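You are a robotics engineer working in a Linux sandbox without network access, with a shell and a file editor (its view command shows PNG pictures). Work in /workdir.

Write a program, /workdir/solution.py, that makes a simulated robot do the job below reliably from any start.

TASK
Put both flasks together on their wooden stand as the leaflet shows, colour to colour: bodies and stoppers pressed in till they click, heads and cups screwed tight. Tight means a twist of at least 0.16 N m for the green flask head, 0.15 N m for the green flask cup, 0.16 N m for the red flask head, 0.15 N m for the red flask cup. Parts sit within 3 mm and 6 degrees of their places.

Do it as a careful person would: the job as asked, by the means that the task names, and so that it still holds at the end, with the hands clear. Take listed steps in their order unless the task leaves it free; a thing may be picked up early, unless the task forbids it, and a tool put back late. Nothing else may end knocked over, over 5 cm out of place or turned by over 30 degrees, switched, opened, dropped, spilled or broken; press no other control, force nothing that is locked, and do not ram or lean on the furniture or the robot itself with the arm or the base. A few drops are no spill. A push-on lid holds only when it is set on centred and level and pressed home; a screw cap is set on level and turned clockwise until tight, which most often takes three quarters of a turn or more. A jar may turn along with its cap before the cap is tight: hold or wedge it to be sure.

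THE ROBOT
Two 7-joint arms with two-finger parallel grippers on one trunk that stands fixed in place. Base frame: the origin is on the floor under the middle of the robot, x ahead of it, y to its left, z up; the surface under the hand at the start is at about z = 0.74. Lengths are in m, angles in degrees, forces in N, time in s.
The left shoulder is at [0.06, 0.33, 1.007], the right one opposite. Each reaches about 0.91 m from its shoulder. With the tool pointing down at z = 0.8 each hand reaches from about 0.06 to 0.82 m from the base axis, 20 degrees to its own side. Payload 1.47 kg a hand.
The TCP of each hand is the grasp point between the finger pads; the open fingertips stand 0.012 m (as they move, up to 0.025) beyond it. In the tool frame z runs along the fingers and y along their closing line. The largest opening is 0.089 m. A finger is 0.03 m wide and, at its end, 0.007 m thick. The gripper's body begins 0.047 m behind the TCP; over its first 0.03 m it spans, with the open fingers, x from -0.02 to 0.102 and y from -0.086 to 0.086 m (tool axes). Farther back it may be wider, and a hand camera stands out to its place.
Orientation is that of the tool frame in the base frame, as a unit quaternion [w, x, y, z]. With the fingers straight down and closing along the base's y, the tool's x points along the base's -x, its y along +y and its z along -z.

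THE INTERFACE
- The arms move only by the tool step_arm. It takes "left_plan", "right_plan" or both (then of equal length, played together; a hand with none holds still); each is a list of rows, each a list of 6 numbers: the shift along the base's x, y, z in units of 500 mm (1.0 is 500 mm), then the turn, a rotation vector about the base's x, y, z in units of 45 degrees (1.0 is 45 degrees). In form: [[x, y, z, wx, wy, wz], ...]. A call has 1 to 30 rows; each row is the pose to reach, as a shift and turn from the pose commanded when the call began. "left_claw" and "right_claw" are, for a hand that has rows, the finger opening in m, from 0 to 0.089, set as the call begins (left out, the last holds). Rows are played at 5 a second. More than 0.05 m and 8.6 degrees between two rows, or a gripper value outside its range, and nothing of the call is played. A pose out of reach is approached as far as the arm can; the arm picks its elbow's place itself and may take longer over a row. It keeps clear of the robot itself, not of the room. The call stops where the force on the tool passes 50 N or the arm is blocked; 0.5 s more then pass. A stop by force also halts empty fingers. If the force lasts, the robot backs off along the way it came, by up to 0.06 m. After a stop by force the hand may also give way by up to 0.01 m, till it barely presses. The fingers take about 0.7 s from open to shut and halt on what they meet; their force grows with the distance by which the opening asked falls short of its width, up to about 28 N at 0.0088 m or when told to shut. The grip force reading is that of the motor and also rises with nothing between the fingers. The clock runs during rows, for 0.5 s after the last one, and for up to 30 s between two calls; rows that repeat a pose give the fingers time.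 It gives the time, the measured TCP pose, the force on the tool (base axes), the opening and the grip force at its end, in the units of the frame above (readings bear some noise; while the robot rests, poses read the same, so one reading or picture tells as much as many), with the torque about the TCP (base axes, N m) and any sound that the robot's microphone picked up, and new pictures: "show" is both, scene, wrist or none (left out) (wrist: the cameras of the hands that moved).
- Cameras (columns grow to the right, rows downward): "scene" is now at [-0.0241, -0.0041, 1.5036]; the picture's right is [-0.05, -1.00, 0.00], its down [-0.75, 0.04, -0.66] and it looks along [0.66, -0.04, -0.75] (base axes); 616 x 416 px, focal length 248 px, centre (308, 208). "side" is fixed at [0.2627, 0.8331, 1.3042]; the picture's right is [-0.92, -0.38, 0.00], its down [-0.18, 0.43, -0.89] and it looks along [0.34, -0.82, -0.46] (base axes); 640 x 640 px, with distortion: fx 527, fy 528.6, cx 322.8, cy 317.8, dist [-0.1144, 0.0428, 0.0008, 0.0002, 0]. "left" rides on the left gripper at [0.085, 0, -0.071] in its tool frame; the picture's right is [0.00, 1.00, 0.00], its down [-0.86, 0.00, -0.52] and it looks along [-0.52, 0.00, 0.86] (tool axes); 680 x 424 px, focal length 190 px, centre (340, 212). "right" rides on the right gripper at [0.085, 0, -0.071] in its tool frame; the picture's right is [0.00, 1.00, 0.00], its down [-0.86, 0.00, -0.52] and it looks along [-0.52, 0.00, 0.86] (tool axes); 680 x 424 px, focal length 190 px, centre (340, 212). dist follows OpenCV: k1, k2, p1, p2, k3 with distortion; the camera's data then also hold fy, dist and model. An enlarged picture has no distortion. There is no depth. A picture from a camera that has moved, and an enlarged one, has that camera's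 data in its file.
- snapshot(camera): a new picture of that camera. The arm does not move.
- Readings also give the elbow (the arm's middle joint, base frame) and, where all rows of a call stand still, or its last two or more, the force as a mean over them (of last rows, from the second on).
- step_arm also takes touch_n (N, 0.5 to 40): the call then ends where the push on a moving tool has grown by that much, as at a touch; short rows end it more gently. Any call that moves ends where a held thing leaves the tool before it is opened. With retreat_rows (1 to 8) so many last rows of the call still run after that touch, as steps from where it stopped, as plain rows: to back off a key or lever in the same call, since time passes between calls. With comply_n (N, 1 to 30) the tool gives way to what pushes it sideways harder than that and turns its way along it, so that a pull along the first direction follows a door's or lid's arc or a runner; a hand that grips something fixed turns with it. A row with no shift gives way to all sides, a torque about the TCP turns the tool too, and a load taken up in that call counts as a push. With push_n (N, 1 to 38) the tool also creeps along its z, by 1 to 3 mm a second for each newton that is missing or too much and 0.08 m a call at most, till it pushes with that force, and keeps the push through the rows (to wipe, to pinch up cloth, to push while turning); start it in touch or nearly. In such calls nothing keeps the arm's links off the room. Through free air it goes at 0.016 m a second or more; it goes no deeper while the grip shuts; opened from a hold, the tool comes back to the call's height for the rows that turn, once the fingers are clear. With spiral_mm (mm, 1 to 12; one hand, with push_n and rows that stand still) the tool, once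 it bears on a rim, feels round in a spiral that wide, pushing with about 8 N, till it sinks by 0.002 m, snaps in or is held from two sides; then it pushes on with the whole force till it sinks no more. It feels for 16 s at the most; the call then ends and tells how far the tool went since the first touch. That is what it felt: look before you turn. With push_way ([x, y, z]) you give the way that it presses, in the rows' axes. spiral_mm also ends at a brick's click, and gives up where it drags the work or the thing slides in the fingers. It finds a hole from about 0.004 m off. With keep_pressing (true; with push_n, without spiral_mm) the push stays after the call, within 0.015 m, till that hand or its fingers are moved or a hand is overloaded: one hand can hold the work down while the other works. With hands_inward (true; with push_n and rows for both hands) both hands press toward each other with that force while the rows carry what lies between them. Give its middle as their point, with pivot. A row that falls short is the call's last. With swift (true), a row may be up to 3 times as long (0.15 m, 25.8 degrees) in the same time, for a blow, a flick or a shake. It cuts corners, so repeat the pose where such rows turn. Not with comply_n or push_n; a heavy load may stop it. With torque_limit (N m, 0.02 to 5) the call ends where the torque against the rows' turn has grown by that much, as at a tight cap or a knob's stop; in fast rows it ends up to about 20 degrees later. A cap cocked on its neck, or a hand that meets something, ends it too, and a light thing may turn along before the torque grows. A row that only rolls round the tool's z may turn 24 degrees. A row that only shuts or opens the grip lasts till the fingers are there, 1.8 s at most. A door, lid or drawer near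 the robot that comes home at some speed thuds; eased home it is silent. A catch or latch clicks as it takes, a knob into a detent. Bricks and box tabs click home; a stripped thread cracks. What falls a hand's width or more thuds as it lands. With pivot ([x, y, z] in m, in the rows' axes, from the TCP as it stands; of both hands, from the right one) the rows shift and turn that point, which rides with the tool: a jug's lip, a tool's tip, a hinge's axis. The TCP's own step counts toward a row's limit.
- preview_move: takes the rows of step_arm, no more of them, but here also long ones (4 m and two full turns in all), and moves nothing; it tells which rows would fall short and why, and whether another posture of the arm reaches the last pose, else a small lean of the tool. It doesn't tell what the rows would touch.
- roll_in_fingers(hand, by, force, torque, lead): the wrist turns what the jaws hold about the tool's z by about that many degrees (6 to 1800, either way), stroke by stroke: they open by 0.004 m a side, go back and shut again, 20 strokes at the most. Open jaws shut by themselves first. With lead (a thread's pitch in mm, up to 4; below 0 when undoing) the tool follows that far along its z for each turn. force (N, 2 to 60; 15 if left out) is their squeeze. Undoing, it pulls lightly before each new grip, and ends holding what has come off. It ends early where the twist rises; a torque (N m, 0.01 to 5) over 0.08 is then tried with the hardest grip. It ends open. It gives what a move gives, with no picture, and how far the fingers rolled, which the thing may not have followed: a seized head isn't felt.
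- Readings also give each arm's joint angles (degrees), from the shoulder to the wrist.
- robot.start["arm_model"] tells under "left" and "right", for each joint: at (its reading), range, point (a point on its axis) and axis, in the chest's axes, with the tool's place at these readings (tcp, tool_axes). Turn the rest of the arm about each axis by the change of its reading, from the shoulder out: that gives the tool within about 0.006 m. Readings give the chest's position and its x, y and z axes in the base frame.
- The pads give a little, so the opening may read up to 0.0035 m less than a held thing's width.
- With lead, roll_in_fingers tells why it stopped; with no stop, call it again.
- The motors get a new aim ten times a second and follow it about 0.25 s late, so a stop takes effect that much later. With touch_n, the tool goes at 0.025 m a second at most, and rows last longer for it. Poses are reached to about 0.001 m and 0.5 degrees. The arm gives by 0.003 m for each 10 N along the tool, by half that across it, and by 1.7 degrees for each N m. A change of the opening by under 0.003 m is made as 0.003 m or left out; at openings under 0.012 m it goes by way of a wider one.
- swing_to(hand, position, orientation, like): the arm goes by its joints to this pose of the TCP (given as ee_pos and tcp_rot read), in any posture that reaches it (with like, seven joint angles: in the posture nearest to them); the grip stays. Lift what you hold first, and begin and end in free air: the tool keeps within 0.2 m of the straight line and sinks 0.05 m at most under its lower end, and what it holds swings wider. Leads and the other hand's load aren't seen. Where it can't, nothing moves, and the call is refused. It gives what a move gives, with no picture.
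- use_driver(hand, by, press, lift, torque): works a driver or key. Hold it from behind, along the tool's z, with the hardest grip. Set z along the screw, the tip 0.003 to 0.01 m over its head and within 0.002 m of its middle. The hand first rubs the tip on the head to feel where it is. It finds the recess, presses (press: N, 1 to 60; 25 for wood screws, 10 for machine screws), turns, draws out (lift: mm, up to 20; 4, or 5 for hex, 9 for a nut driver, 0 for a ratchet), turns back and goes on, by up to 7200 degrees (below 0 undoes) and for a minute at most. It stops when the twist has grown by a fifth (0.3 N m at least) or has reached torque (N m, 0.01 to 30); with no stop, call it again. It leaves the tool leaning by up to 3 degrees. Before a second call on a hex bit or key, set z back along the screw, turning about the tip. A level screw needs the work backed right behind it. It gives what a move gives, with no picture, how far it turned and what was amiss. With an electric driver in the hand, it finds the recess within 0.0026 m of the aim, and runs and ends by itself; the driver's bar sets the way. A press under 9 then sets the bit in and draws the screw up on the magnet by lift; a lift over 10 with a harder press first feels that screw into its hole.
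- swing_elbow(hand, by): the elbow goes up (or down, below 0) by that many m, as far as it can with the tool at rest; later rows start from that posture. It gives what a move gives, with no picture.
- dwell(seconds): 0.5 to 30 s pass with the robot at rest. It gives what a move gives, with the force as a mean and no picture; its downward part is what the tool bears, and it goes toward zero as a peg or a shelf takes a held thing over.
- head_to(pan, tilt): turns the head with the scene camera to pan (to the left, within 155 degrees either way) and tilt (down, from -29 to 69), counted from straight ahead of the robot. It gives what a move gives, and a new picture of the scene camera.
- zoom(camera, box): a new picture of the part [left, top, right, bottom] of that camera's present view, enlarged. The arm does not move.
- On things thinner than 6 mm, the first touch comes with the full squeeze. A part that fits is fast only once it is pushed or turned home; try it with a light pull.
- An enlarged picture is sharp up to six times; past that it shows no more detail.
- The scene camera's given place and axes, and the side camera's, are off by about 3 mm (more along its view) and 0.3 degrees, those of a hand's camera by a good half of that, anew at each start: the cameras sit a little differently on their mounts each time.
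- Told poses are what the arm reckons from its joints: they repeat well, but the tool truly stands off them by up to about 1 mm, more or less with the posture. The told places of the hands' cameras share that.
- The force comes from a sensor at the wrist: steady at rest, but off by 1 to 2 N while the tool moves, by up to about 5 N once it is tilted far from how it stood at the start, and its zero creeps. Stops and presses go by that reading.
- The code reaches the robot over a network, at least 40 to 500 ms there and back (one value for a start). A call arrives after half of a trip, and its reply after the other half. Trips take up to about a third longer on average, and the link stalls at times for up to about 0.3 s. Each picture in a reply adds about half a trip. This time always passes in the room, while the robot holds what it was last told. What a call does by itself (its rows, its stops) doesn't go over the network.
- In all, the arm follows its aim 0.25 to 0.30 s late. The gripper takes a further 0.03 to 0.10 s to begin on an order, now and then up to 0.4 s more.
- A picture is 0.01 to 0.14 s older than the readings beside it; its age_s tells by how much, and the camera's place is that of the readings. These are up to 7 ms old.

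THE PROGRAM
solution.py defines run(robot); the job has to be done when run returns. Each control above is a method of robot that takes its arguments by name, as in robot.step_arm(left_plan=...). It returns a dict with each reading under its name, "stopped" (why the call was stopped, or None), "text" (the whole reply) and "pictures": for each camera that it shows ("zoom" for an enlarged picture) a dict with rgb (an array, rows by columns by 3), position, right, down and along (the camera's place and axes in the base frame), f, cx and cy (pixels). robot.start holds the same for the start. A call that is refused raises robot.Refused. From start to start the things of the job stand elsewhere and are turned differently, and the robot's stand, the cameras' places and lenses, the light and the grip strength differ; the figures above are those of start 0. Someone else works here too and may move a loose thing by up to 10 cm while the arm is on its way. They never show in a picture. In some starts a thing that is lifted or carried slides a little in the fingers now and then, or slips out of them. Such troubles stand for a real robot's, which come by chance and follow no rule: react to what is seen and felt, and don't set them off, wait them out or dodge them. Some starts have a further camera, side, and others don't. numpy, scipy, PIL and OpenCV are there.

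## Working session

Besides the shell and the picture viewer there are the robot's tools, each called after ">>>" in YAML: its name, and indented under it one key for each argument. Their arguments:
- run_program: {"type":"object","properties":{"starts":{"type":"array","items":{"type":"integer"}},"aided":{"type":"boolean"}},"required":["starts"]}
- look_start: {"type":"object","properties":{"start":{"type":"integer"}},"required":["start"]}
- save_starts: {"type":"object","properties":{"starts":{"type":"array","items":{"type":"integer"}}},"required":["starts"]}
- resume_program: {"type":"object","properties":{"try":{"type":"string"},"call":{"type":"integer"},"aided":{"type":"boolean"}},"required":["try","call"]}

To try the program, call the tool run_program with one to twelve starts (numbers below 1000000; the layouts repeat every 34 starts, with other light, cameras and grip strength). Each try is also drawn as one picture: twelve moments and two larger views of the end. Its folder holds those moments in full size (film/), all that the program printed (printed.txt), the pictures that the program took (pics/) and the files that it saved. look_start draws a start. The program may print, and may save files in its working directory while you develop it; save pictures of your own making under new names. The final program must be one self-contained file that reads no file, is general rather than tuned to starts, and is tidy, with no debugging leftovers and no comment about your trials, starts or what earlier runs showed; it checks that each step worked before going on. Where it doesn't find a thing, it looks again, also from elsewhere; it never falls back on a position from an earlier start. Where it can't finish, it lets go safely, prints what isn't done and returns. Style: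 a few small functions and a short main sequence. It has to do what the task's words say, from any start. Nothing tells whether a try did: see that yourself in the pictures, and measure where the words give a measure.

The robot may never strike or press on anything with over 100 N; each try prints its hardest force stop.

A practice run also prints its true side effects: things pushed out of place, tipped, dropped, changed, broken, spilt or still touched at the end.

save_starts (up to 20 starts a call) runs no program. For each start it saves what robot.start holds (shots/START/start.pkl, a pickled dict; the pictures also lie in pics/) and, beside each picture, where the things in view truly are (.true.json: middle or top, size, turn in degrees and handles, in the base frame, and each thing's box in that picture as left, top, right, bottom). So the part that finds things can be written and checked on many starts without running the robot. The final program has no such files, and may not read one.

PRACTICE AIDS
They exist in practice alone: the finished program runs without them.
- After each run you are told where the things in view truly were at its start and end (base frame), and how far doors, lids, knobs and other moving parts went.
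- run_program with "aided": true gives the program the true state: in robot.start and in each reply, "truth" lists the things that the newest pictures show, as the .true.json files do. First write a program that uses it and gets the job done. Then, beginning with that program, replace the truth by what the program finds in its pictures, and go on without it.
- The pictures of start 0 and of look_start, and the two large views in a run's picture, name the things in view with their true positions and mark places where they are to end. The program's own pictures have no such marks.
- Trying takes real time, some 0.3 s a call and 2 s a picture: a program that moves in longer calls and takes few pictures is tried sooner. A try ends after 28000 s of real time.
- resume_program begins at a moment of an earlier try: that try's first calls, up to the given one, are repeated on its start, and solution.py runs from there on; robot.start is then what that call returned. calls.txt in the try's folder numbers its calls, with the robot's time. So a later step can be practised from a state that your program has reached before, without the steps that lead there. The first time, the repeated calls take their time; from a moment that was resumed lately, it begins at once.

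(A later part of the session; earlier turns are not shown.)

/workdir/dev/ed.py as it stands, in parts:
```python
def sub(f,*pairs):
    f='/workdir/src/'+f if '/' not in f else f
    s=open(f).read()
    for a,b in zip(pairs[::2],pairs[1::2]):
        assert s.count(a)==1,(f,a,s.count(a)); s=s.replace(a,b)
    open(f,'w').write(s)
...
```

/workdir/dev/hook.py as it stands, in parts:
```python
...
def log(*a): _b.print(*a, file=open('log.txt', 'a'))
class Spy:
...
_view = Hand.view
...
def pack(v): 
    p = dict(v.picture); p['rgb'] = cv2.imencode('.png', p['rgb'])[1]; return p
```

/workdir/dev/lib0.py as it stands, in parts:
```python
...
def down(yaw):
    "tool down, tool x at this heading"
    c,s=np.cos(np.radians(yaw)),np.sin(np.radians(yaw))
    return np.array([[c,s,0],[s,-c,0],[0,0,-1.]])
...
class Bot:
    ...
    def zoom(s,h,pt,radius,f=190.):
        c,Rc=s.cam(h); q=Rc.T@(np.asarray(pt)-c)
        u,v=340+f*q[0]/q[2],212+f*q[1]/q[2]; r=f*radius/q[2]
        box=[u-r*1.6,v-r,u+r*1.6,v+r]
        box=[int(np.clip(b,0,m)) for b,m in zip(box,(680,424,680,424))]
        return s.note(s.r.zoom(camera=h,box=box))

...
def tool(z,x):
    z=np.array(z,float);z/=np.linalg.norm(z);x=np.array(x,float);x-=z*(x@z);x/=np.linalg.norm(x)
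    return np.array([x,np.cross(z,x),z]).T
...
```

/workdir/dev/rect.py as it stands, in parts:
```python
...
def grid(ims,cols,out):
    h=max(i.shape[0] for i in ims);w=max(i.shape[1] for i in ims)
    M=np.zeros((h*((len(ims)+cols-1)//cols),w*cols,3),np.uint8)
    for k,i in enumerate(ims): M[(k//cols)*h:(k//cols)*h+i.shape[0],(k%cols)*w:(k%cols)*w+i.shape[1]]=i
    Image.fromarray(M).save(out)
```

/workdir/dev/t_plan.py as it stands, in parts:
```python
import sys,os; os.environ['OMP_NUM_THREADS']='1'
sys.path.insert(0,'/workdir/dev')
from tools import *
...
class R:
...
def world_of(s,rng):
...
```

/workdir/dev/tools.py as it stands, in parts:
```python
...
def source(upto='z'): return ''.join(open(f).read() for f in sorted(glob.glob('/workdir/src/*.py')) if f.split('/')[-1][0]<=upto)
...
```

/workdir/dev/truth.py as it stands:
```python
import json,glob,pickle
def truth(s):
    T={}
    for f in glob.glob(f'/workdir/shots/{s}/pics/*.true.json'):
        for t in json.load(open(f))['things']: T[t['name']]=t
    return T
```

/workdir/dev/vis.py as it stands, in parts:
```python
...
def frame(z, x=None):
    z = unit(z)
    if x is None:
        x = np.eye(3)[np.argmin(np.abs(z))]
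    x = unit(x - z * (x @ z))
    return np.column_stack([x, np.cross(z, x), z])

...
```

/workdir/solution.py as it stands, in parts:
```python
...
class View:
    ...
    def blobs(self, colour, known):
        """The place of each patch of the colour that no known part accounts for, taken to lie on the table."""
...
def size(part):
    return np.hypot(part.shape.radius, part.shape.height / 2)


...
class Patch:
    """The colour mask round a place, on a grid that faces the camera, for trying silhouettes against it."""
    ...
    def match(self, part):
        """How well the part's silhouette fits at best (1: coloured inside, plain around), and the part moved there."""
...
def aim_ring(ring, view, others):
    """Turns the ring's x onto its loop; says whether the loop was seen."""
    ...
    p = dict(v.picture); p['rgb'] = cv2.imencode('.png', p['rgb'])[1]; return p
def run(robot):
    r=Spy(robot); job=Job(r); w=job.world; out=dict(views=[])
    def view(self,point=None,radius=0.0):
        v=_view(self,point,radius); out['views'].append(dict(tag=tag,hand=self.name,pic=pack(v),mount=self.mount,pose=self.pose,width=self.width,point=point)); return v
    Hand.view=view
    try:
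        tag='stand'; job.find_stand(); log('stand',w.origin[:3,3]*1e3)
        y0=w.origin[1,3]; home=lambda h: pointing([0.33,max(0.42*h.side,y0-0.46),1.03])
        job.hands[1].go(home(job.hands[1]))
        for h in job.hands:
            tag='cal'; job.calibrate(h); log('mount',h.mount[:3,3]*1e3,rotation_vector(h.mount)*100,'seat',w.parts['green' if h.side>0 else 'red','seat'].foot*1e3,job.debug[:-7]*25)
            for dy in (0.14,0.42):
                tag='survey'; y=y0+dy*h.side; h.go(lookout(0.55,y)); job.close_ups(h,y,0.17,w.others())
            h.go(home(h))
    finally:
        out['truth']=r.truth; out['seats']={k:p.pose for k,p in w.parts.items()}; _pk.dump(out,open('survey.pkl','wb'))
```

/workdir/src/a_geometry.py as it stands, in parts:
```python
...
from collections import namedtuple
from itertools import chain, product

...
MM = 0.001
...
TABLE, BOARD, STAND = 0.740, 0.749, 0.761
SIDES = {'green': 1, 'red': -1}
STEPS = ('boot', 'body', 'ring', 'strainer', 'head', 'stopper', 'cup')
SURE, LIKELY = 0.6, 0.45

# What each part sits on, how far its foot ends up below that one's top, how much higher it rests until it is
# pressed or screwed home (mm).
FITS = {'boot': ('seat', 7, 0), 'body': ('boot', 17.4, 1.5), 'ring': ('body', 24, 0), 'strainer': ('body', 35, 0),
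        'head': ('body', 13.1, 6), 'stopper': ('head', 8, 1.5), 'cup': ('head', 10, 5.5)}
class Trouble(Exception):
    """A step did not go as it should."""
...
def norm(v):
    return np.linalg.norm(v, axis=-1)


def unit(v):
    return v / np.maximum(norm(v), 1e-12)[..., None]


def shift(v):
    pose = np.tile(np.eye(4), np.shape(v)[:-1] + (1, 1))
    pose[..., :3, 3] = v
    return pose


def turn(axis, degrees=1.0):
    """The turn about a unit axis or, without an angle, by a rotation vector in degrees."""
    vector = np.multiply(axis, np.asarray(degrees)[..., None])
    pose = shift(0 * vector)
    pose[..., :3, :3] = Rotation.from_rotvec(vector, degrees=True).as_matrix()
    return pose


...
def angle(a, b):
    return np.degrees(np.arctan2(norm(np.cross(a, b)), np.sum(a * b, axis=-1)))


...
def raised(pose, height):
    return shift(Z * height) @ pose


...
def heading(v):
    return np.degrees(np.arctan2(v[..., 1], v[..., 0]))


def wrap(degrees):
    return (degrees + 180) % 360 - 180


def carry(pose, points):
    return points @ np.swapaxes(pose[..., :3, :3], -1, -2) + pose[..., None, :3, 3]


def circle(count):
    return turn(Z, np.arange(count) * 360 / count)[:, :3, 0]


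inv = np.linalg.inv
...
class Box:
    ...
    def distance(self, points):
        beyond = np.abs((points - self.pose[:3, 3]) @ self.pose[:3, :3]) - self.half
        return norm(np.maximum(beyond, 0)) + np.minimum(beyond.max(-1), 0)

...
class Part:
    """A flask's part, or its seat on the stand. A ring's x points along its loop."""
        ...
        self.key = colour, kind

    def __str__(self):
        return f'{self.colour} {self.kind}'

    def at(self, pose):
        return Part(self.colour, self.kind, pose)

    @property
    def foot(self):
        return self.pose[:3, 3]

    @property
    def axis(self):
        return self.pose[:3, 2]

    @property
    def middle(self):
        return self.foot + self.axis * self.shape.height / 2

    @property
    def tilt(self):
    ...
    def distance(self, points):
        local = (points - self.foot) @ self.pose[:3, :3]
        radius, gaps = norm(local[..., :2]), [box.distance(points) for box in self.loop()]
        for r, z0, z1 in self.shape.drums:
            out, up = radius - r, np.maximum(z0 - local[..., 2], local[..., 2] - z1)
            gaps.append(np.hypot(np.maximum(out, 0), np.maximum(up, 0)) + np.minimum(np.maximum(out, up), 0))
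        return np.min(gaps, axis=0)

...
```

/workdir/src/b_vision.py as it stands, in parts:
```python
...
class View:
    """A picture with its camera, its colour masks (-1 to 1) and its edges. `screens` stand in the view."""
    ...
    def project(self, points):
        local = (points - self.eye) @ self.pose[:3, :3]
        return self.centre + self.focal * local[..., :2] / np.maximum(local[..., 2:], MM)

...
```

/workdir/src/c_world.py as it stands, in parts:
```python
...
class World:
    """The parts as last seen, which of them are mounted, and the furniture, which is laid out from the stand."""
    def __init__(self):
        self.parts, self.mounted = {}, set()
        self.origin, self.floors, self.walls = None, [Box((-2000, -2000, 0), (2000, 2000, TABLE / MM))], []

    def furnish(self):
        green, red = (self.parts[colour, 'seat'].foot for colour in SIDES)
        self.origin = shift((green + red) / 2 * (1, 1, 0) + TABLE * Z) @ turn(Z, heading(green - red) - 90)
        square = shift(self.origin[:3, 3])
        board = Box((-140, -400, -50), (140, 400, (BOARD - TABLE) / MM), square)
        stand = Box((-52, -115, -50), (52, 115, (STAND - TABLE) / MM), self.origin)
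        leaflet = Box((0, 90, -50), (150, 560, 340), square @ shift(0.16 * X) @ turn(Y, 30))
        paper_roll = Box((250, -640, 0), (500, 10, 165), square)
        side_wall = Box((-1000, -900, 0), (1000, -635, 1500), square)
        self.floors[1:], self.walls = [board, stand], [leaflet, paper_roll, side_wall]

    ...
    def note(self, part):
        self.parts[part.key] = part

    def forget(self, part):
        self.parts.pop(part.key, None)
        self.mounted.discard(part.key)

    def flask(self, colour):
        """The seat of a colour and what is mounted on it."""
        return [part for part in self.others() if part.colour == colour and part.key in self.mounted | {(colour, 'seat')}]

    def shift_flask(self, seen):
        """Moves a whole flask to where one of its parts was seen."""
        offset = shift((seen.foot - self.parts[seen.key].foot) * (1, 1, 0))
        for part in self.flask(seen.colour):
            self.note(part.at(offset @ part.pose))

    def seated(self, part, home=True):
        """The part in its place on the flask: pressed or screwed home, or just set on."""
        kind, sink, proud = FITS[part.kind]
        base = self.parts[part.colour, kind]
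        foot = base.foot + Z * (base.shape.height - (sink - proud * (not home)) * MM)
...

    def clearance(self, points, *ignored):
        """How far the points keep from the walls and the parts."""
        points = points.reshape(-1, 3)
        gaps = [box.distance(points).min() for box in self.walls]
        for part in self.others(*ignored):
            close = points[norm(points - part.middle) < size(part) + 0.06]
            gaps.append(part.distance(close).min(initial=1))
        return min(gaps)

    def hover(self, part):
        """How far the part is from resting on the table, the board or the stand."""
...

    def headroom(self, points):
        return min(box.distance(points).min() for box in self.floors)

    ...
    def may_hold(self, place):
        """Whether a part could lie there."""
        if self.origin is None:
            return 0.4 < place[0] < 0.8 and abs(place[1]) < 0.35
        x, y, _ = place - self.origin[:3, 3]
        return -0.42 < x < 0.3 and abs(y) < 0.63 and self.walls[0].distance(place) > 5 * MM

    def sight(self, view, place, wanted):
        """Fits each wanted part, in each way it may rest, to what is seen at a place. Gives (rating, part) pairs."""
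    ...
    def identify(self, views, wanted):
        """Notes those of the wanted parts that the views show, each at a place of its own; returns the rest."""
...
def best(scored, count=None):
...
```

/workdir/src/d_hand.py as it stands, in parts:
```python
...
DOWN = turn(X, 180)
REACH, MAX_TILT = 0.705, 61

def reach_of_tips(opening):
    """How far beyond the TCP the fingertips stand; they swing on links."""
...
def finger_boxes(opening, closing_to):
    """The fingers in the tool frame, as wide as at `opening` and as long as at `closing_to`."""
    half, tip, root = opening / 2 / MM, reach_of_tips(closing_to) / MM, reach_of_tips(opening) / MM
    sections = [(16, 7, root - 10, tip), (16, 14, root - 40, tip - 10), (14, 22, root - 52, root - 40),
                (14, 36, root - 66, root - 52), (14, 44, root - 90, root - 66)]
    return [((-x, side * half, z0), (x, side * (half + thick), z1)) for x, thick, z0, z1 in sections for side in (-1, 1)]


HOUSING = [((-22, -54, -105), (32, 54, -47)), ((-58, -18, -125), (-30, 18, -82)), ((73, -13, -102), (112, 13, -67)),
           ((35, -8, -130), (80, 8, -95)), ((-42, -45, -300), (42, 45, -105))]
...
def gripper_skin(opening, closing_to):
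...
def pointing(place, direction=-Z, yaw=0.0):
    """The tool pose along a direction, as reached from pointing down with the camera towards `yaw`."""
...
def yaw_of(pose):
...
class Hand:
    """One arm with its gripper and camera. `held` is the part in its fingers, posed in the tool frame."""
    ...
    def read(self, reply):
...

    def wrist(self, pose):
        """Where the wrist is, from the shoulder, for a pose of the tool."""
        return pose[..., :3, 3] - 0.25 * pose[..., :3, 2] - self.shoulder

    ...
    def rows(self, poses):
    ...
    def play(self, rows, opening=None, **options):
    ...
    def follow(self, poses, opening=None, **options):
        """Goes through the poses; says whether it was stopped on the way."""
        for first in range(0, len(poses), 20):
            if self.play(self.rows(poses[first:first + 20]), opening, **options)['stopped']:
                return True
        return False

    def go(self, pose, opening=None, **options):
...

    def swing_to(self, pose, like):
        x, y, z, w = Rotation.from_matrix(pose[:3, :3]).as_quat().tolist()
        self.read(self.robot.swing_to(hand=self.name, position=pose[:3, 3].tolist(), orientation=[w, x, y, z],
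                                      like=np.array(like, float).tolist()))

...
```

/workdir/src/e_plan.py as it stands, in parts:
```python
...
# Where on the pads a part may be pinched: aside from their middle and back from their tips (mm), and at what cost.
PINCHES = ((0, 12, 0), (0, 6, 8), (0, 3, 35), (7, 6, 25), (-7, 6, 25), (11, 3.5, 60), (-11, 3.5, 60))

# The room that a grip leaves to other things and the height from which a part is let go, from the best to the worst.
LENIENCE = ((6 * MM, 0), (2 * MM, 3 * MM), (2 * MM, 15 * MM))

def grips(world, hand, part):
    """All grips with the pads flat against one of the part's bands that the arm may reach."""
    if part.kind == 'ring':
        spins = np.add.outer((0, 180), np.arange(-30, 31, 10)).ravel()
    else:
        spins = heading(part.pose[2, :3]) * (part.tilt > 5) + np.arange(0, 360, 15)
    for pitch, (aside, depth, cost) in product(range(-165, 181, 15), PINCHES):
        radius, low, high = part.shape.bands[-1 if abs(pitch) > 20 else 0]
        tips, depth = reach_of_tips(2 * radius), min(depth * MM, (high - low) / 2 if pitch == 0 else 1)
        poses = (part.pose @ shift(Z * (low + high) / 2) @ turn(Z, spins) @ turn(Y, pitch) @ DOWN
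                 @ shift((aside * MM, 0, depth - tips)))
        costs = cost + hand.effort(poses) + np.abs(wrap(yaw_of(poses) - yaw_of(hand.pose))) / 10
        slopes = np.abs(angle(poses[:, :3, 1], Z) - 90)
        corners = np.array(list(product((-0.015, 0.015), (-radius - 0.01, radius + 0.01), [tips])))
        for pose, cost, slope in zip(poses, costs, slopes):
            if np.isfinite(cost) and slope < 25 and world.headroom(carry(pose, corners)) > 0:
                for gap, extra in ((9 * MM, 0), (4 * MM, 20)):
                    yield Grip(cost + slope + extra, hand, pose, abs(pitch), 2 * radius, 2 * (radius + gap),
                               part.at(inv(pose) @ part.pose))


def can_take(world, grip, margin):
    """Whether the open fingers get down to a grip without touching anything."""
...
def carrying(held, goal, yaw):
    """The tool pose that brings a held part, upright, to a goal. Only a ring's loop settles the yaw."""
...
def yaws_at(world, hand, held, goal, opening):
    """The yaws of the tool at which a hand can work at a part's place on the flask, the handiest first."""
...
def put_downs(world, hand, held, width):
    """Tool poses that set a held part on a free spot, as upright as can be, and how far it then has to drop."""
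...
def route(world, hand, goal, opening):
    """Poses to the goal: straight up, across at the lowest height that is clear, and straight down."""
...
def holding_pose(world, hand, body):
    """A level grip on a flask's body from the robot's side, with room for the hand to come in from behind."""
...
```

View /tmp/o.png

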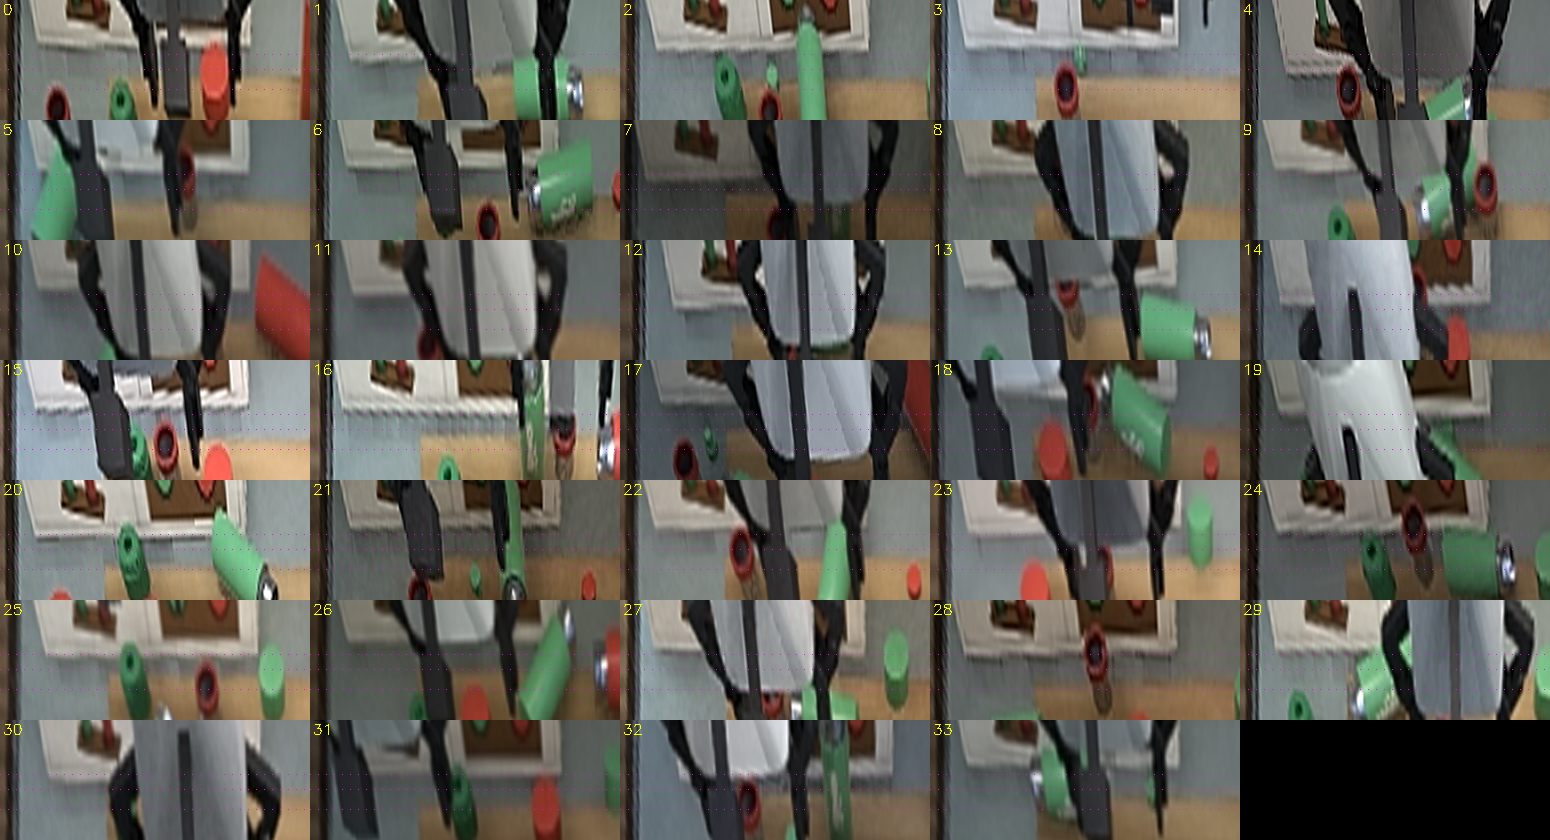

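```bash
cd /workdir; python3 - <<'E'
import sys
sys.path.insert(0,'dev')
from ed import *
sub('e_plan.py','''PINCHES = ((0, 12, 0), (0, 6, 8), (0, 3, 35), (7, 6, 25), (-7, 6, 25), (11, 3.5, 60), (-11, 3.5, 60))''',
'''PINCHES = [(0, 12, 0), (0, 6, 8), (0, 3, 35)]
PINCHES += [(side * aside, *rest) for aside, *rest in ((7, 6, 25), (12, 4, 60), (10.5, 2, 90)) for side in (-1, 1)]''',
'slope < 25','slope < 35','(2 * MM, 15 * MM))','(2 * MM, 9 * MM), (2 * MM, 15 * MM))')
sub('d_hand.py','sections = [(16, 7, root - 10, tip), (16, 14,','sections = [(15, 7, root - 10, tip), (15, 14,','0.705, 61','0.705, 66',
'''            if self.play(self.rows(poses[first:first + 20]), opening, **options)['stopped']:
                return True
''','''            stopped = self.play(self.rows(poses[first:first + 20]), opening, **options)['stopped']
            if self.held and self.width < 0.012:
                self.held = None
                raise Trouble('it slipped out of the fingers')
            if stopped:
                return True
''',
'''    def wrist(self''','''    @property
    def load(self):
        """The held part in the base frame."""
        return self.held.at(self.pose @ self.held.pose)

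    def wrist(self''',
'''    def swing_to(self''','''    def roll(self, degrees):
        """Screws what is between the fingers in or out; says whether it got tight."""
        reply = self.read(self.robot.roll_in_fingers(hand=self.name, by=degrees, force=15, torque=TIGHT,
                                                     lead=3 * np.sign(degrees).item()))
        return 'torque asked for' in (reply['stopped'] or '')

    def swing_to(self''')
sub('a_geometry.py','SURE, LIKELY = 0.6, 0.45\n','SURE, LIKELY = 0.6, 0.45\nTIGHT = 0.25\n')
sub('c_world.py','square @ shift(0.16 * X)','square @ shift(0.157 * X)',
'''        gaps = [box.distance(points).min() for box in self.walls]
''','''        gaps = [box.distance(points).min() for box in self.walls + self.other_hand]
        gaps[0] = max(gaps[0], (gaps[0] + 0.021) / 4)  # the leaflet may stand up to 2 cm farther back
''',
'''        self.parts, self.mounted = {}, set()
''','''        self.parts, self.mounted, self.other_hand = {}, set(), []
''','self.walls[0].distance(place) > 5 * MM','self.walls[0].distance(place) > 0')
open('src/f_job.py','w').write('''# ---------------------------------------------------------------- the job

READY, LEVEL = (25, -20, -20, 120, -10, 60, 0), (19, 61, 41, 100, -154, 84, 138)


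def lookout(x, y):
    """The pose from which the wrist camera looks down on a place of the table."""
    return pointing((x - 0.05, y, 1.07), turn(Y, -30)[:3, :3] @ -Z)


def pinched(part, height, opening):
    """The part in the frame of a tool on its axis, whose fingertips are at a height above its foot."""
    return part.at(DOWN @ shift(-Z * (height + reach_of_tips(opening))))


class Job:
    def __init__(self, robot):
        self.robot, self.world = robot, World()
        self.hands = [Hand(robot, 'left'), Hand(robot, 'right')]

    # ---- moving

    def move(self, hand, goal, opening=None):
        poses = route(self.world, hand, goal, max(hand.width, opening or 0))
        if hand.follow(poses, opening) or norm(hand.place - goal[:3, 3]) > 5 * MM:
            raise Trouble(f'the {hand.name} hand did not get through')

    def withdraw(self, *hands):
        for hand in hands:
            home = pointing((0.33, max(0.42 * hand.side, self.world.origin[1, 3] - 0.46), 1.03))
            if norm(hand.place - home[:3, 3]) > 0.01:
                self.move(hand, home)

    def nearest(self, part):
        return sorted(self.hands, key=lambda hand: norm(self.world.seated(part).foot - hand.shoulder))

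    # ---- looking

    def locate(self, hand, part, play, slack=8 * MM):
        """Measures a part that is about where it is thought to be. Returns it, or None if it isn't seen there."""
        view, others = hand.view(part.middle, size(part) + slack), self.world.others(part)
        if hand.held and hand.held.key != part.key:
            others.append(hand.load)
        guesses = part.at(part.pose), Patch(part, view, others, slack).match(part)[1]
        rating, seen = best([(measure(guess, view, others, play), guess) for guess in guesses])[0]
        return seen if rating > LIKELY else None

    def find_stand(self):
        seats = [Part(colour, 'seat') for colour in SIDES]
        for hand in self.hands:
            hand.swing_to(lookout(0.55, 0.15 * hand.side), READY)
        for x in (0.55, 0.45, 0.62):
            for hand in self.hands:
                hand.go(lookout(x, 0.15 * hand.side), 0.089)
            views = [hand.view(np.array([0.62, 0.08 * hand.side, STAND]), 0.17) for hand in self.hands]
            if not self.world.identify(views, seats):
                green, red = (self.world.parts[colour, 'seat'] for colour in SIDES)
                if abs(norm(green.foot - red.foot) - 0.12) < 0.012:
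                    return self.world.furnish()
        raise Trouble('the stand is not to be seen')

    def calibrate(self, hand):
        """Finds how the camera really sits on the hand, by looking at one seat from several sides."""
        seat = self.world.parts['green' if hand.side > 0 else 'red', 'seat']
        outward = unit((seat.foot - hand.shoulder) * (1, 1, 0))
        direction, cameras, seen = unit(0.27 * outward - Z), [], []
        for yaw, back, aside in ((-110, 0.18, 0), (0, 0.18, 0), (110, 0.18, 0), (0, 0.19, 0.08), (0, 0.28, 0)):
            hand.go(pointing(seat.foot - back * direction, direction, heading(outward) + yaw) @ shift(-aside * X))
            found = self.locate(hand, seat, (5, 5, 0.3, 0.3))
            if found:
                cameras.append(hand.camera)
                seen.append(carry(inv(hand.camera), found.foot[None]))
        if len(seen) < 3:
            raise Trouble(f'the {hand.name} camera does not see the stand')
        cameras, seen = np.array(cameras), np.array(seen)

        def misfit(guess):
            mount, place = shift(guess[:3] * MM) @ turn(guess[3:6]), seat.foot + guess[6:] * MM
            errors = (carry(inv(cameras @ mount), place[None]) - seen) / MM
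            errors -= 0.8 * unit(seen) * np.sum(errors * unit(seen), -1, keepdims=True)
            return np.concatenate([errors.ravel() / 0.25, guess[:3] / 2, guess[3:6] / 0.2, [(place[2] - STAND) / MM]])

        guess = least_squares(misfit, np.zeros(9), loss='soft_l1').x
        hand.mount = shift(guess[:3] * MM) @ turn(guess[3:6])
        self.world.note(seat.at(shift(guess[6:] * MM) @ seat.pose))

    def close_ups(self, hand, y):
        """Enlarged pictures of the coloured things near y that aren't known yet."""
        wide, views = hand.view(), []
        places = [place for colour in SIDES for place in wide.blobs(colour, self.world.others(), -0.6)
                  if self.world.may_hold(place) and abs(place[1] - y) < 0.21]
        while places:
            centre = places.pop()
            views.append(hand.view(centre, 0.085))
            places = [place for place in places if norm(place - centre) > 0.035]
        return views

    def search(self, wanted):
        """Looks over the whole table, and again from other places while parts are missing."""
        x, y = self.world.origin[:2, 3]
        for forward, asides in ((-0.07, (0.12, 0.44)), (0.02, (0.04, 0.33)), (-0.19, (0.15, 0.42))):
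            views = []
            for hand in self.hands:
                for aside in asides:
                    self.move(hand, lookout(x + forward, y + aside * hand.side), 0.089)
                    views += self.close_ups(hand, y + aside * hand.side)
                self.withdraw(hand)
            wanted = self.world.identify(views, wanted)
            if not wanted:
                break

    def prepare(self):
        self.find_stand()
        for hand, other in zip(self.hands, self.hands[::-1]):
            self.withdraw(other)
            self.calibrate(hand)
        self.withdraw(*self.hands)
        self.search([Part(colour, kind) for kind, colour in product(STEPS, SIDES)])

    def inspect(self, hand, part):
        """Looks closely at a loose part; if it isn't there any more, it is forgotten."""
        if self.world.hover(part) > 0.01:
            seen = self.locate(hand, part, (3, 5, 5, 5))
        else:
            view = hand.view(part.middle, size(part) + 0.02)
            seen = next((seen for rating, seen in best(self.world.sight(view, part.middle, [part])) if rating > LIKELY), None)
        self.world.forget(part)
        if seen is None:
            raise Trouble('it is no longer where it was')
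        self.world.note(seen)
        return seen

    def regard(self, hand):
        """Measures how the held part sits in the fingers."""
        seen = self.locate(hand, hand.load, (2, 2, 3, 3))
        if seen:
            hand.held = seen.at(inv(hand.pose) @ seen.pose)

    def look_down(self, hand, part, opening, nth=0):
        """Looks at a mounted part from above. Returns it as seen, or None, and the yaw of the tool."""
        top = pinched(part, part.shape.height, opening)
        yaws = list(yaws_at(self.world, hand, top, part, opening))
        if not yaws:
            raise Trouble('there is no room over the flask')
        yaw = yaws[nth % len(yaws)]
        self.move(hand, raised(carrying(top, part, yaw), 0.03), opening)
        return self.locate(hand, part, (3, 3, 2, 2)), yaw

    def centre_on(self, hand, part, height, opening):
        """The tool pose on a mounted part's axis, as now seen, with the fingertips at a height above its foot."""
        for nth in range(3):
            seen, yaw = self.look_down(hand, self.world.parts[part.key], max(opening, 0.06), 3 * nth)
            if seen:
                pose = carrying(pinched(part, height, opening), seen, yaw)
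                return pose
        raise Trouble('it is not to be seen on the flask')

    # ---- fetching

    def pick(self, part):
        """Grips a loose part. Returns the hand, and whether the grip will do for mounting it."""
        grip, ready = plan(self.world, self.hands, part)
        hand = grip.hand
        self.move(hand, raised(grip.pose, 0.07), grip.opening)
        for _ in range(3):
            part, before = self.inspect(hand, part), hand.place
            grip, ready = plan(self.world, [hand], part)
            self.move(hand, raised(grip.pose, 0.07), grip.opening)
            if norm(hand.place - before) < 0.02:
                break
        if hand.go(grip.pose, touch_n=5):
            raise Trouble('the fingers met something on the way to it')
        hand.grip(0)
        if abs(hand.width + MM - grip.width) > 3 * MM:
            hand.grip(grip.opening)
            raise Trouble('the fingers did not get hold of it')
        hand.held = part.at(inv(hand.pose) @ part.pose)
        self.world.forget(part)
        return hand, ready

    def release(self, hand, part):
        hand.held = None
        self.world.note(part)
        hand.grip(hand.width + 0.018)

    def put_down(self, hand):
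        """Sets the held part on a free spot of the table, as upright as the grip allows."""
        for measured in (False, True):
            if measured:
                self.regard(hand)
            poses, drop = put_downs(self.world, hand, hand.held, hand.width)
            pose = next(filter(hand.gets_to, poses), None)
            if pose is None:
                raise Trouble('there is no free spot for it')
            self.move(hand, raised(pose, 0.025))
        hand.go(pose if drop else raised(pose, -4 * MM), touch_n=3)
        self.release(hand, hand.load.at(raised(hand.load.pose, -drop)))

    def fetch(self, part):
        """Gets a part into a hand that can mount it, standing it up within that hand's reach first if need be."""
        if part.key not in self.world.parts:
            self.search([part])
        for _ in range(7):
            if part.key not in self.world.parts:
                raise Trouble('it is not to be found')
            hand, ready = self.pick(self.world.parts[part.key])
            if ready:
                return hand
            self.put_down(hand)
            self.withdraw(hand)
        raise Trouble('it does not stay upright')

    # ---- mounting

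    def set_in(self, hand):
        """Lines the held part up with what it sits on, lowers it by touch and lets go once it is down."""
        world, part = self.world, hand.held
        for nth in range(3):
            goal = world.seated(part, home=False)
            yaws = list(yaws_at(world, hand, hand.held, goal, hand.width + 0.018))
            if not yaws:
                break
            yaw = yaws[nth % len(yaws)]
            depth = max(other.foot[2] + other.shape.height for other in world.flask(part.colour)) - goal.foot[2]
            self.move(hand, raised(carrying(hand.held, goal, yaw), depth + 0.012))
            self.regard(hand)
            base = self.locate(hand, world.parts[part.colour, FITS[part.kind][0]], (3, 0.5, 0.3, 0.3))
            if base:
                world.shift_flask(base)
                goal = world.seated(part, home=False)
                pose = carrying(hand.held, goal, yaw)
                hand.go(raised(pose, depth + 5 * MM))
                hand.clicked = False
                if hand.go(raised(pose, -5 * MM), touch_n=4) and hand.place[2] - pose[2, 3] < 3 * MM:
                    world.mounted.add(part.key)
                    return self.release(hand, goal)
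        raise Trouble('it does not go in')

    def press(self, hand, part):
        """Presses on a part's top with the fingertips, harder step by step, until it clicks."""
        opening = 2 * part.shape.drums[-1][0] - 0.011
        pose = self.centre_on(hand, part, part.shape.height, opening)
        hand.go(raised(pose, 0.01), opening)
        unloaded, sunk = hand.force, np.zeros(3)
        hand.go(raised(pose, -5 * MM), touch_n=4)
        while not hand.clicked and (hand.force - unloaded)[2] < 45 and sunk[2] > -0.045:
            step = (pose[:3, 3] - hand.place + 0.15 * MM * (hand.force - unloaded)) * (1, 1, 0) - 3 * MM * Z
            sunk += step
            if hand.play([[*(step / 0.5), 0, 0, 0]])['stopped']:
                break
        hand.play([[*(-sunk / 0.5), 0, 0, 0]] * 2)
        if not hand.clicked:
            raise Trouble('it does not click')

    @contextmanager
    def holding(self, hand, body):
        """Has a hand hold a flask's body from the side for the time being."""
        pose = holding_pose(self.world, hand, body)
        behind, upright = pose @ shift(-0.08 * Z), (hand.pose, hand.joints)
        entry = shift((0.5, body.foot[1] + 0.15 * hand.side, 1.02)) @ shift(-pose[:3, 3]) @ pose
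        hand.grip(0.089)
        hand.swing_to(entry, LEVEL)
        level = hand.joints
        try:
            self.move(hand, behind)
            seen = self.locate(hand, body, (3, 0.5, 0.3, 0.3)) or body
            if hand.go(shift((seen.foot - body.foot) * (1, 1, 0)) @ pose, touch_n=5):
                raise Trouble('the holding hand met something')
            hand.grip(0)
            self.world.other_hand = [Box(*corners, hand.pose) for corners in HOUSING]
            yield
        finally:
            self.world.other_hand = []
            hand.grip(0.089)
            if hand.place[2] < behind[2, 3] + 0.02:
                hand.go(behind)
            self.move(hand, entry)
            hand.swing_to(upright[0], READY)

    def screw(self, part):
        """Turns a part tight while the other hand keeps the flask from turning along."""
        hand, holder = self.nearest(part)
        radius, low, _ = part.shape.bands[0]
        self.withdraw(*self.hands)
        with self.holding(holder, self.world.parts[part.colour, 'body']):
            try:
                pose = self.centre_on(hand, part, low + 2 * MM, 2 * radius)
                hand.go(raised(pose, 0.04), 2 * radius + 0.016)
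                if hand.go(pose, touch_n=5):
                    raise Trouble('the fingers met something on the way to it')
                if not (hand.roll(900) or hand.roll(500)):
                    raise Trouble('it does not get tight')
                self.check(hand, part)
            finally:
                self.withdraw(hand)

    def check(self, hand, part):
        """Makes sure by sight that a part is in its place; if not, it counts as loose again."""
        goal, last = self.world.seated(part), None
        for nth in range(3):
            seen, _ = self.look_down(hand, goal, 0.07, 3 * nth)
            if seen and norm(seen.foot - goal.foot) < 3 * MM and seen.tilt < 5:
                return self.world.note(goal)
            last = seen or last
        self.world.forget(part)
        if last:
            self.world.note(last)
        raise Trouble('it is not in its place')

    def mount(self, part):
        hand = self.nearest(part)[0]
        if part.key not in self.world.mounted:
            hand = self.fetch(part)
            self.set_in(hand)
        if part.kind in ('head', 'cup'):
            return self.screw(part)
        if part.kind in ('body', 'stopper') and not hand.clicked:
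            self.press(hand, part)
        self.check(hand, part)

    def aim_loop(self, colour):
        """Turns a finished flask in its seat, by its cup, if the ring's loop doesn't point outward."""
        cup, wanted = self.world.parts[colour, 'cup'], self.world.seated(Part(colour, 'ring'))
        hand, (radius, low, _) = self.nearest(cup)[0], cup.shape.bands[0]
        for _ in range(4):
            pose = self.centre_on(hand, cup, low, 2 * radius)
            ring = wanted.at(shift((pose[:3, 3] - wanted.foot) * (1, 1, 0)) @ wanted.pose)
            if aim_ring(ring, hand.view(ring.middle, 0.055), self.world.others(ring)):
                off = wrap(heading(wanted.pose[:3, 0]) - heading(ring.pose[:3, 0]))
                if abs(off) < 3:
                    return
                hand.go(raised(pose, 0.04), 2 * radius + 0.016)
                hand.go(pose, touch_n=5)
                hand.grip(0)
                hand.go(hand.pose @ turn(Z, -np.clip(off, -90, 90)))
                hand.grip(2 * radius + 0.016)
        raise Trouble('its loop does not point outward')

    def tidy(self):
        """Sets down whatever is still held and takes the hands away."""
        for hand in self.hands:
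            if hand.held:
                self.put_down(hand)
        self.withdraw(*self.hands)

    def persist(self, what, step, *arguments):
        """Tries a step a few times; says whether it was done."""
        for _ in range(5):
            try:
                self.tidy()
                step(*arguments)
                return True
            except (Trouble, self.robot.Refused) as trouble:
                print(f'{what}: {trouble}')
        return False


''')
open('src/g_main.py','w').write('''def run(robot):
    job, undone = Job(robot), []
    job.prepare()
    for kind, colour in product(STEPS, SIDES):
        part = Part(colour, kind)
        if any(other.colour == colour for other in undone) or not job.persist(part, job.mount, part):
            undone.append(part)
    for colour in SIDES:
        ring = Part(colour, 'ring')
        if all(other.colour != colour for other in undone) and not job.persist(ring, job.aim_loop, colour):
            undone.append(ring)
    job.persist('hands', job.tidy)
    print('Not done: ' + ', '.join(map(str, undone)) if undone else 'Both flasks are put together.')
''')
sub('a_geometry.py','from itertools','from contextlib import contextmanager\nfrom itertools')
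E
cat > dev/hook2.py <<'E'
def _truth(spy, part):
    for n, t in spy.truth.items():
        if n.split()[-1] == part.kind and (('green' in n or 'small' in n) == (part.colour == 'green')):
            c = np.array(t['centre'])
            if part.kind == 'ring': c = c - 0.0085 * np.array([np.cos(np.radians(t['yaw'])), np.sin(np.radians(t['yaw'])), 0])
            return c, t['tilt'], t['yaw']
def _cmp(spy, p):
    t = _truth(spy, p)
    s = f'{p.middle * 1e3} t{p.tilt:.1f}' + (f' y{heading(p.pose[:3, 0]):.0f}' if p.kind == 'ring' else '')
    return s + (f' ERR {(p.middle - t[0]) * 1e3} t{t[1]}' + (f' y{t[2]}' if p.kind == 'ring' else '') if t else '')
LOOKS, RATINGS = [], []
def _wrap(owner, name, after=None):
    f = getattr(owner, name)
    def g(*a, **k):
        if not after: log(f'  {name}', *[x.name if isinstance(x, Hand) else x for x in a[1:] if isinstance(x, (Hand, Part, str))], f'(after #{SPY.n}, t{SPY.t:.0f})'); _save()
        del RATINGS[:]
        r = f(*a, **k)
        if after: after(r, *a)
        return r
    setattr(owner, name, g)
def _save():
    _pk.dump({k: getattr(JOB.world, k) for k in ('mounted', 'origin')} | dict(parts={k: p.pose for k, p in JOB.world.parts.items()}, mounts=[h.mount for h in JOB.hands], held=[h.held and (h.held.key, h.held.pose) for h in JOB.hands]), open(f'state{SPY.n}.pkl', 'wb'))
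_measure = measure
def measure(*a):
    r = _measure(*a); RATINGS.append(r); return r
def _hview(self, *a):
    v = _view(self, *a); self.last = v; return v
Hand.view = _hview
def _keep(tag, hand, part, seen, play=None):
    _pk.dump(dict(tag=tag, pic=pack(hand.last), mount=hand.mount, pose=hand.pose, width=hand.width, key=part.key, prior=part.pose, seen=seen and seen.pose, play=play, held=hand.held and (hand.held.key, hand.held.pose), parts={k: p.pose for k, p in JOB.world.parts.items()}, truth=dict(SPY.truth)), open(f'look{SPY.n}.pkl', 'wb'))
def _loc(r, job, hand, part, play, *a):
    log(f'   #{SPY.n} locate {part} {max(RATINGS):.2f}', r and f'moved {(r.middle - part.middle) * 1e3} ' + _cmp(SPY, r)); _keep('locate', hand, part, r, play)
def _ins(r, job, hand, part):
    log(f'   #{SPY.n} inspect {part}', np.sort(RATINGS)[::-1][:5] * 100, f'moved {(r.middle - part.middle) * 1e3}', _cmp(SPY, r)); _keep('inspect', hand, part, r)
def _ide(r, w, views, wanted):
    log('   identify', len(views), 'views; missing', *r)
    _pk.dump(dict(views=[dict(tag='survey', pic=pack(v), mount=v.mount, pose=v.tool, width=0.089, point=1) for v in views], truth=dict(SPY.truth), seats={k: p.pose for k, p in w.parts.items()}), open(f'survey{SPY.n}.pkl', 'wb'))
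    for p in wanted:
        if p.key in w.parts: log('    ', p, _cmp(SPY, w.parts[p.key]))
def _hview(self, *a):
    v = _view(self, *a); self.last = v; v.mount, v.tool = self.mount, self.pose; return v
Hand.view = _hview
_wrap(Job, 'locate', _loc); _wrap(Job, 'inspect', _ins); _wrap(World, 'identify', _ide)
for _n in ('mount', 'pick', 'put_down', 'set_in', 'press', 'screw', 'check', 'aim_loop', 'search'): _wrap(Job, _n)
_plan = plan
def plan(w, hands, part):
    t = _time.process_time(); g, ok = _plan(w, hands, part)
    log(f'   plan {g.hand.name} direct={ok} cost {g.cost:.0f} pitch {g.pitch} tilt {angle(g.pose[:3, 2], -Z):.0f} yaw {yaw_of(g.pose):.0f} gap {(g.opening - g.width) * 500:.0f} roomy={can_take(w, g, 0.006)} {_time.process_time() - t:.1f}s'); return g, ok
def print(*a): log('PRINT', *a); _b.print(f'#{SPY.n}', *a)
_jinit, _run = Job.__init__, run
def _ji(self, robot):
    global JOB
    _jinit(self, robot); JOB = self
Job.__init__ = _ji
RESUME = None
def run(robot):
    global SPY, STEPS
    SPY = Spy(robot)
    if RESUME:
        st = _pk.loads(RESUME)
        def prepare(job):
            w = job.world
            for k, p in st['parts'].items(): w.note(Part(*k, p))
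            w.furnish(); w.mounted = st['mounted']
            for h, m, held in zip(job.hands, st['mounts'], st['held']): h.mount, h.held = m, held and Part(*held[0], held[1])
        Job.prepare = prepare; m = Job.mount
        Job.mount = lambda job, part: None if part.key in st['done'] else m(job, part)
    try: _run(SPY)
    finally: _b.print(f'end t{SPY.t:.0f} calls {SPY.n}')
E
cat > dev/build.py <<'E'
"""build.py [plain | resume <state.pkl> <first key not done, as colour-kind>] [extra files]"""
import sys,pickle; sys.path.insert(0,'/workdir/dev')
from tools import source
a=sys.argv[1:]; s=source()
if a[:1]!=['plain']:
    s+=open('/workdir/dev/hook.py').read()+open('/workdir/dev/hook2.py').read()
    if a[:1]==['resume']:
        st=pickle.load(open(a[1],'rb')); order=[(c,k) for k in ('boot','body','ring','strainer','head','stopper','cup') for c in('green','red')]
        st['done']=order[:order.index(tuple(a[2].split('-')))] if a[2]!='end' else order; s+=f'RESUME = {pickle.dumps(st)!r}\n'; a=a[3:]
    s+=''.join(open(f).read() for f in a)
compile(s,'solution.py','exec'); open('/workdir/solution.py','w').write(s)
E
python3 dev/build.py; python3 dev/t_plan.py 3 13 17 > /tmp/a.txt 2>&1 & python3 dev/t_plan.py 23 28 19 7 > /tmp/b.txt 2>&1; wait; cat /tmp/a.txt /tmp/b.txt | sed -E 's/[gr]-[a-z]+ [lr]\[0>0 (0\/0|15\/15)\](; |$)//g; s/[gr]-body [lr]\[90>0 (45\/45|3[03]\/60)\](; |$)//g'; python3 - <<'E'
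ns={}; exec(open('/workdir/solution.py').read(),ns)
for k in('body','stopper'): print([[round(float(x)*1e3,1) for x in d] for d in ns['SHAPES']['green'][k].drums])
E
```

```text
3 23s g-body l[82>0 22/60]; r-body r[90>0 47/45]; g-ring R19n; r-head r[19>0 13/30]; g-stopper l[57>0 43/15!]; 
13 15s r-body r[90>0 41/60]; r-stopper r[180>90 30/60! d11] r[90>57 15/18] r[57>0 12/45]; 
17 16s r-body r[90>0 47/45]; g-stopper l[180>90 30/60! d14] r[90>57 0/33] L57; r-stopper r[57>0 3/60! d14]; 
23 22s r-stopper r[180>90 30/60! d11] r[90>57 15/18] r[57>0 12/45]; g-cup l[17>0 28/45]; 
28 25s g-body l[99>90 6/15] r[90>0 30/60]; r-body FAIL(t90 [ 870. -340.  767.]); g-ring r[20>0 14/15]; g-cup l[0>0 15/15!]; 
19 15s g-body l[90>90 0/0] r[90>0 45/45]; r-body r[84>0 47/45]; r-stopper r[58>0 28/30]; g-cup r[15>0 33/45]
7 11s r-body r[91>90 29/30] l[90>0 30/60]; r-ring l[13>0 13/0n]; 
[[24.0, 0.0, 1.5], [24.0, 1.5, 100.0], [18.3, 100.0, 111.0], [19.1, 111.0, 112.0], [19.1, 112.0, 122.0], [19.1, 122.0, 124.0]]
[[6.6, 0.0, 2.0], [6.6, 2.0, 8.0], [11.0, 8.0, 17.0], [11.0, 17.0, 18.0]]
```

```bash
cd /workdir; cat > /tmp/r.py <<'E'
import sys; sys.path.insert(0,'/workdir/dev')
from t_plan import *
s=28; rng=np.random.default_rng(s); w=world_of(s,rng); r=R(pickle.load(open(f'shots/{s}/start.pkl','rb'))); h=Hand(r,'right')
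p=w.parts['red','body']; print(heading(p.axis))
for g in sorted(grips(w,h,p),key=lambda g:g.cost)[:12]:
    sk=carry(g.pose,gripper_skin(g.opening,g.width)); print(round(g.cost),g.pitch,round(angle(g.pose[:3,2],-Z)),g.opening, w.headroom(sk)*1e3,p.distance(sk).min()*1e3,[round(b.distance(sk).min()*1e3) for b in w.walls],w.clearance(sk,p)*1e3)
E
python3 /tmp/r.py; python3 -c "
from PIL import Image
a=Image.open('/workdir/shots/28/pics/000_scene.png'); a.crop((280,60,560,260)).resize((1120,800),Image.BICUBIC).save('/tmp/o.png')"
```

```text
74.0
89 90 30 0.07200000000000001 0.3038475772934035 9.014653900991421 [291, -18, 262] -17.726823259178182
92 105 33 0.07200000000000001 -2.8812558430569846 9.000004795895782 [316, -16, 221] -15.500142882365008
94 90 30 0.07200000000000001 0.3038475772934035 9.014653900991421 [343, -18, 210] -17.726823259178182
94 105 33 0.07200000000000001 -2.8812558430569846 9.000004795895782 [370, -16, 184] -15.500142882365008
105 90 30 0.07200000000000001 0.3038475772934035 9.014653900991428 [298, -16, 256] -15.79736176845914
106 90 30 0.07200000000000001 0.3038475772934035 9.014653900991373 [284, -20, 269] -19.656284749897225
109 90 30 0.062 2.8038475772934612 4.000770685183664 [291, -14, 262] -13.564438017340752
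109 105 33 0.07200000000000001 -1.3122487667629468 9.010339238564345 [310, -16, 228] -16.493084647253298
110 90 30 0.07200000000000001 0.3038475772934035 9.014653900991435 [350, -16, 203] -15.79736176845914
111 105 33 0.07200000000000001 -1.3122487667629468 9.010339238564345 [364, -16, 191] -16.493084647253298
111 90 30 0.07200000000000001 0.3038475772934035 9.014653900991373 [336, -20, 216] -19.656284749897225
112 105 33 0.062 -0.38125584305703786 4.000005569427263 [316, -11, 221] -11.337757640527467
```

View /tmp/o.png

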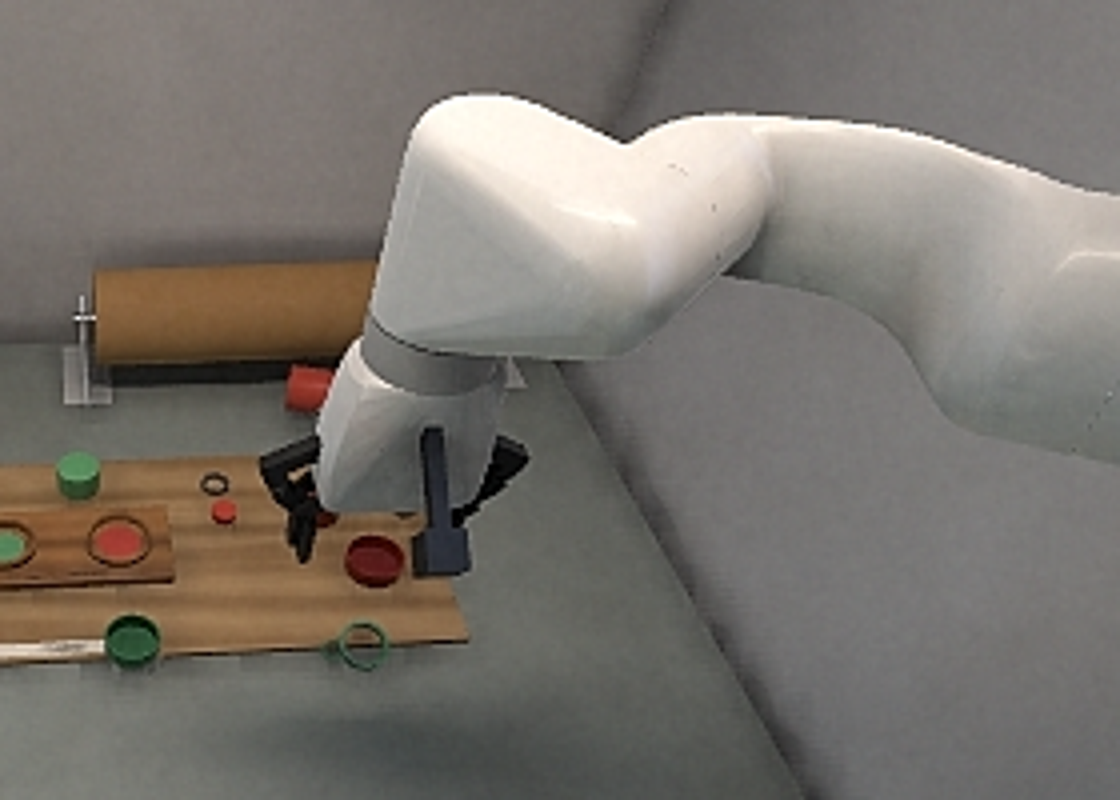

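```bash
cd /workdir; cat > /tmp/r.py <<'E'
import sys; sys.path.insert(0,'/workdir/dev')
from t_plan import *
import json
from PIL import Image
from scipy.optimize import least_squares
def L(f):
    m=json.load(open(f+'.json')); m['rgb']=np.array(Image.open(f+'.png').convert('RGB')); return View(m),m
ims=[]
for f in ['shots/11/pics/000_scene','shots/28/pics/000_scene']+[g[:-5] for g in sorted(glob.glob('runs/009_start45/pics/*right.json'))[1:2]]+[g[:-5] for g in sorted(glob.glob('runs/009_start45/pics/*zoom.json'))]+['shots/28/pics/000_side','shots/11/pics/000_side']:
    try: v,m=L(f)
    except Exception as e: continue
    c=np.array([.96,-.15,.80]); u=v.project(c)
    if not((u>10).all() and (u<v.size-10).all()): continue
    print(f,v.eye*1e3)
    r=0.16*v.focal/((c-v.eye)@v.pose[:3,2]); sc=250/r; off=250-u*sc
    im=cv2.warpAffine(m['rgb'],np.array([[sc,0,off[0]],[0,sc,off[1]]]),(500,500),flags=cv2.INTER_CUBIC)
    for y in (-.06,-.2):
        for a in range(0,360,8):
            p=np.array([.975+.055*np.cos(np.radians(a)),y,.825+.055*np.sin(np.radians(a))]); cv2.circle(im,tuple((v.project(p)*sc+off).astype(int)),1,(0,255,255),-1)
    ims.append(im)
cv2.imwrite('/tmp/o.png',grid(ims[:6],3)[...,::-1] if False else np.vstack([np.hstack((ims+[0*im]*6)[i:i+3]) for i in (0,3)])[...,::-1])
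E
python3 /tmp/r.py
```

```text
shots/11/pics/000_scene [ -26.7    0.4 1499.8]
shots/28/pics/000_scene [ -25.5   -4.  1501.5]
shots/28/pics/000_side [ -41.  1349.  1365.9]
shots/11/pics/000_side [ -13.3 1223.5 1428. ]
```

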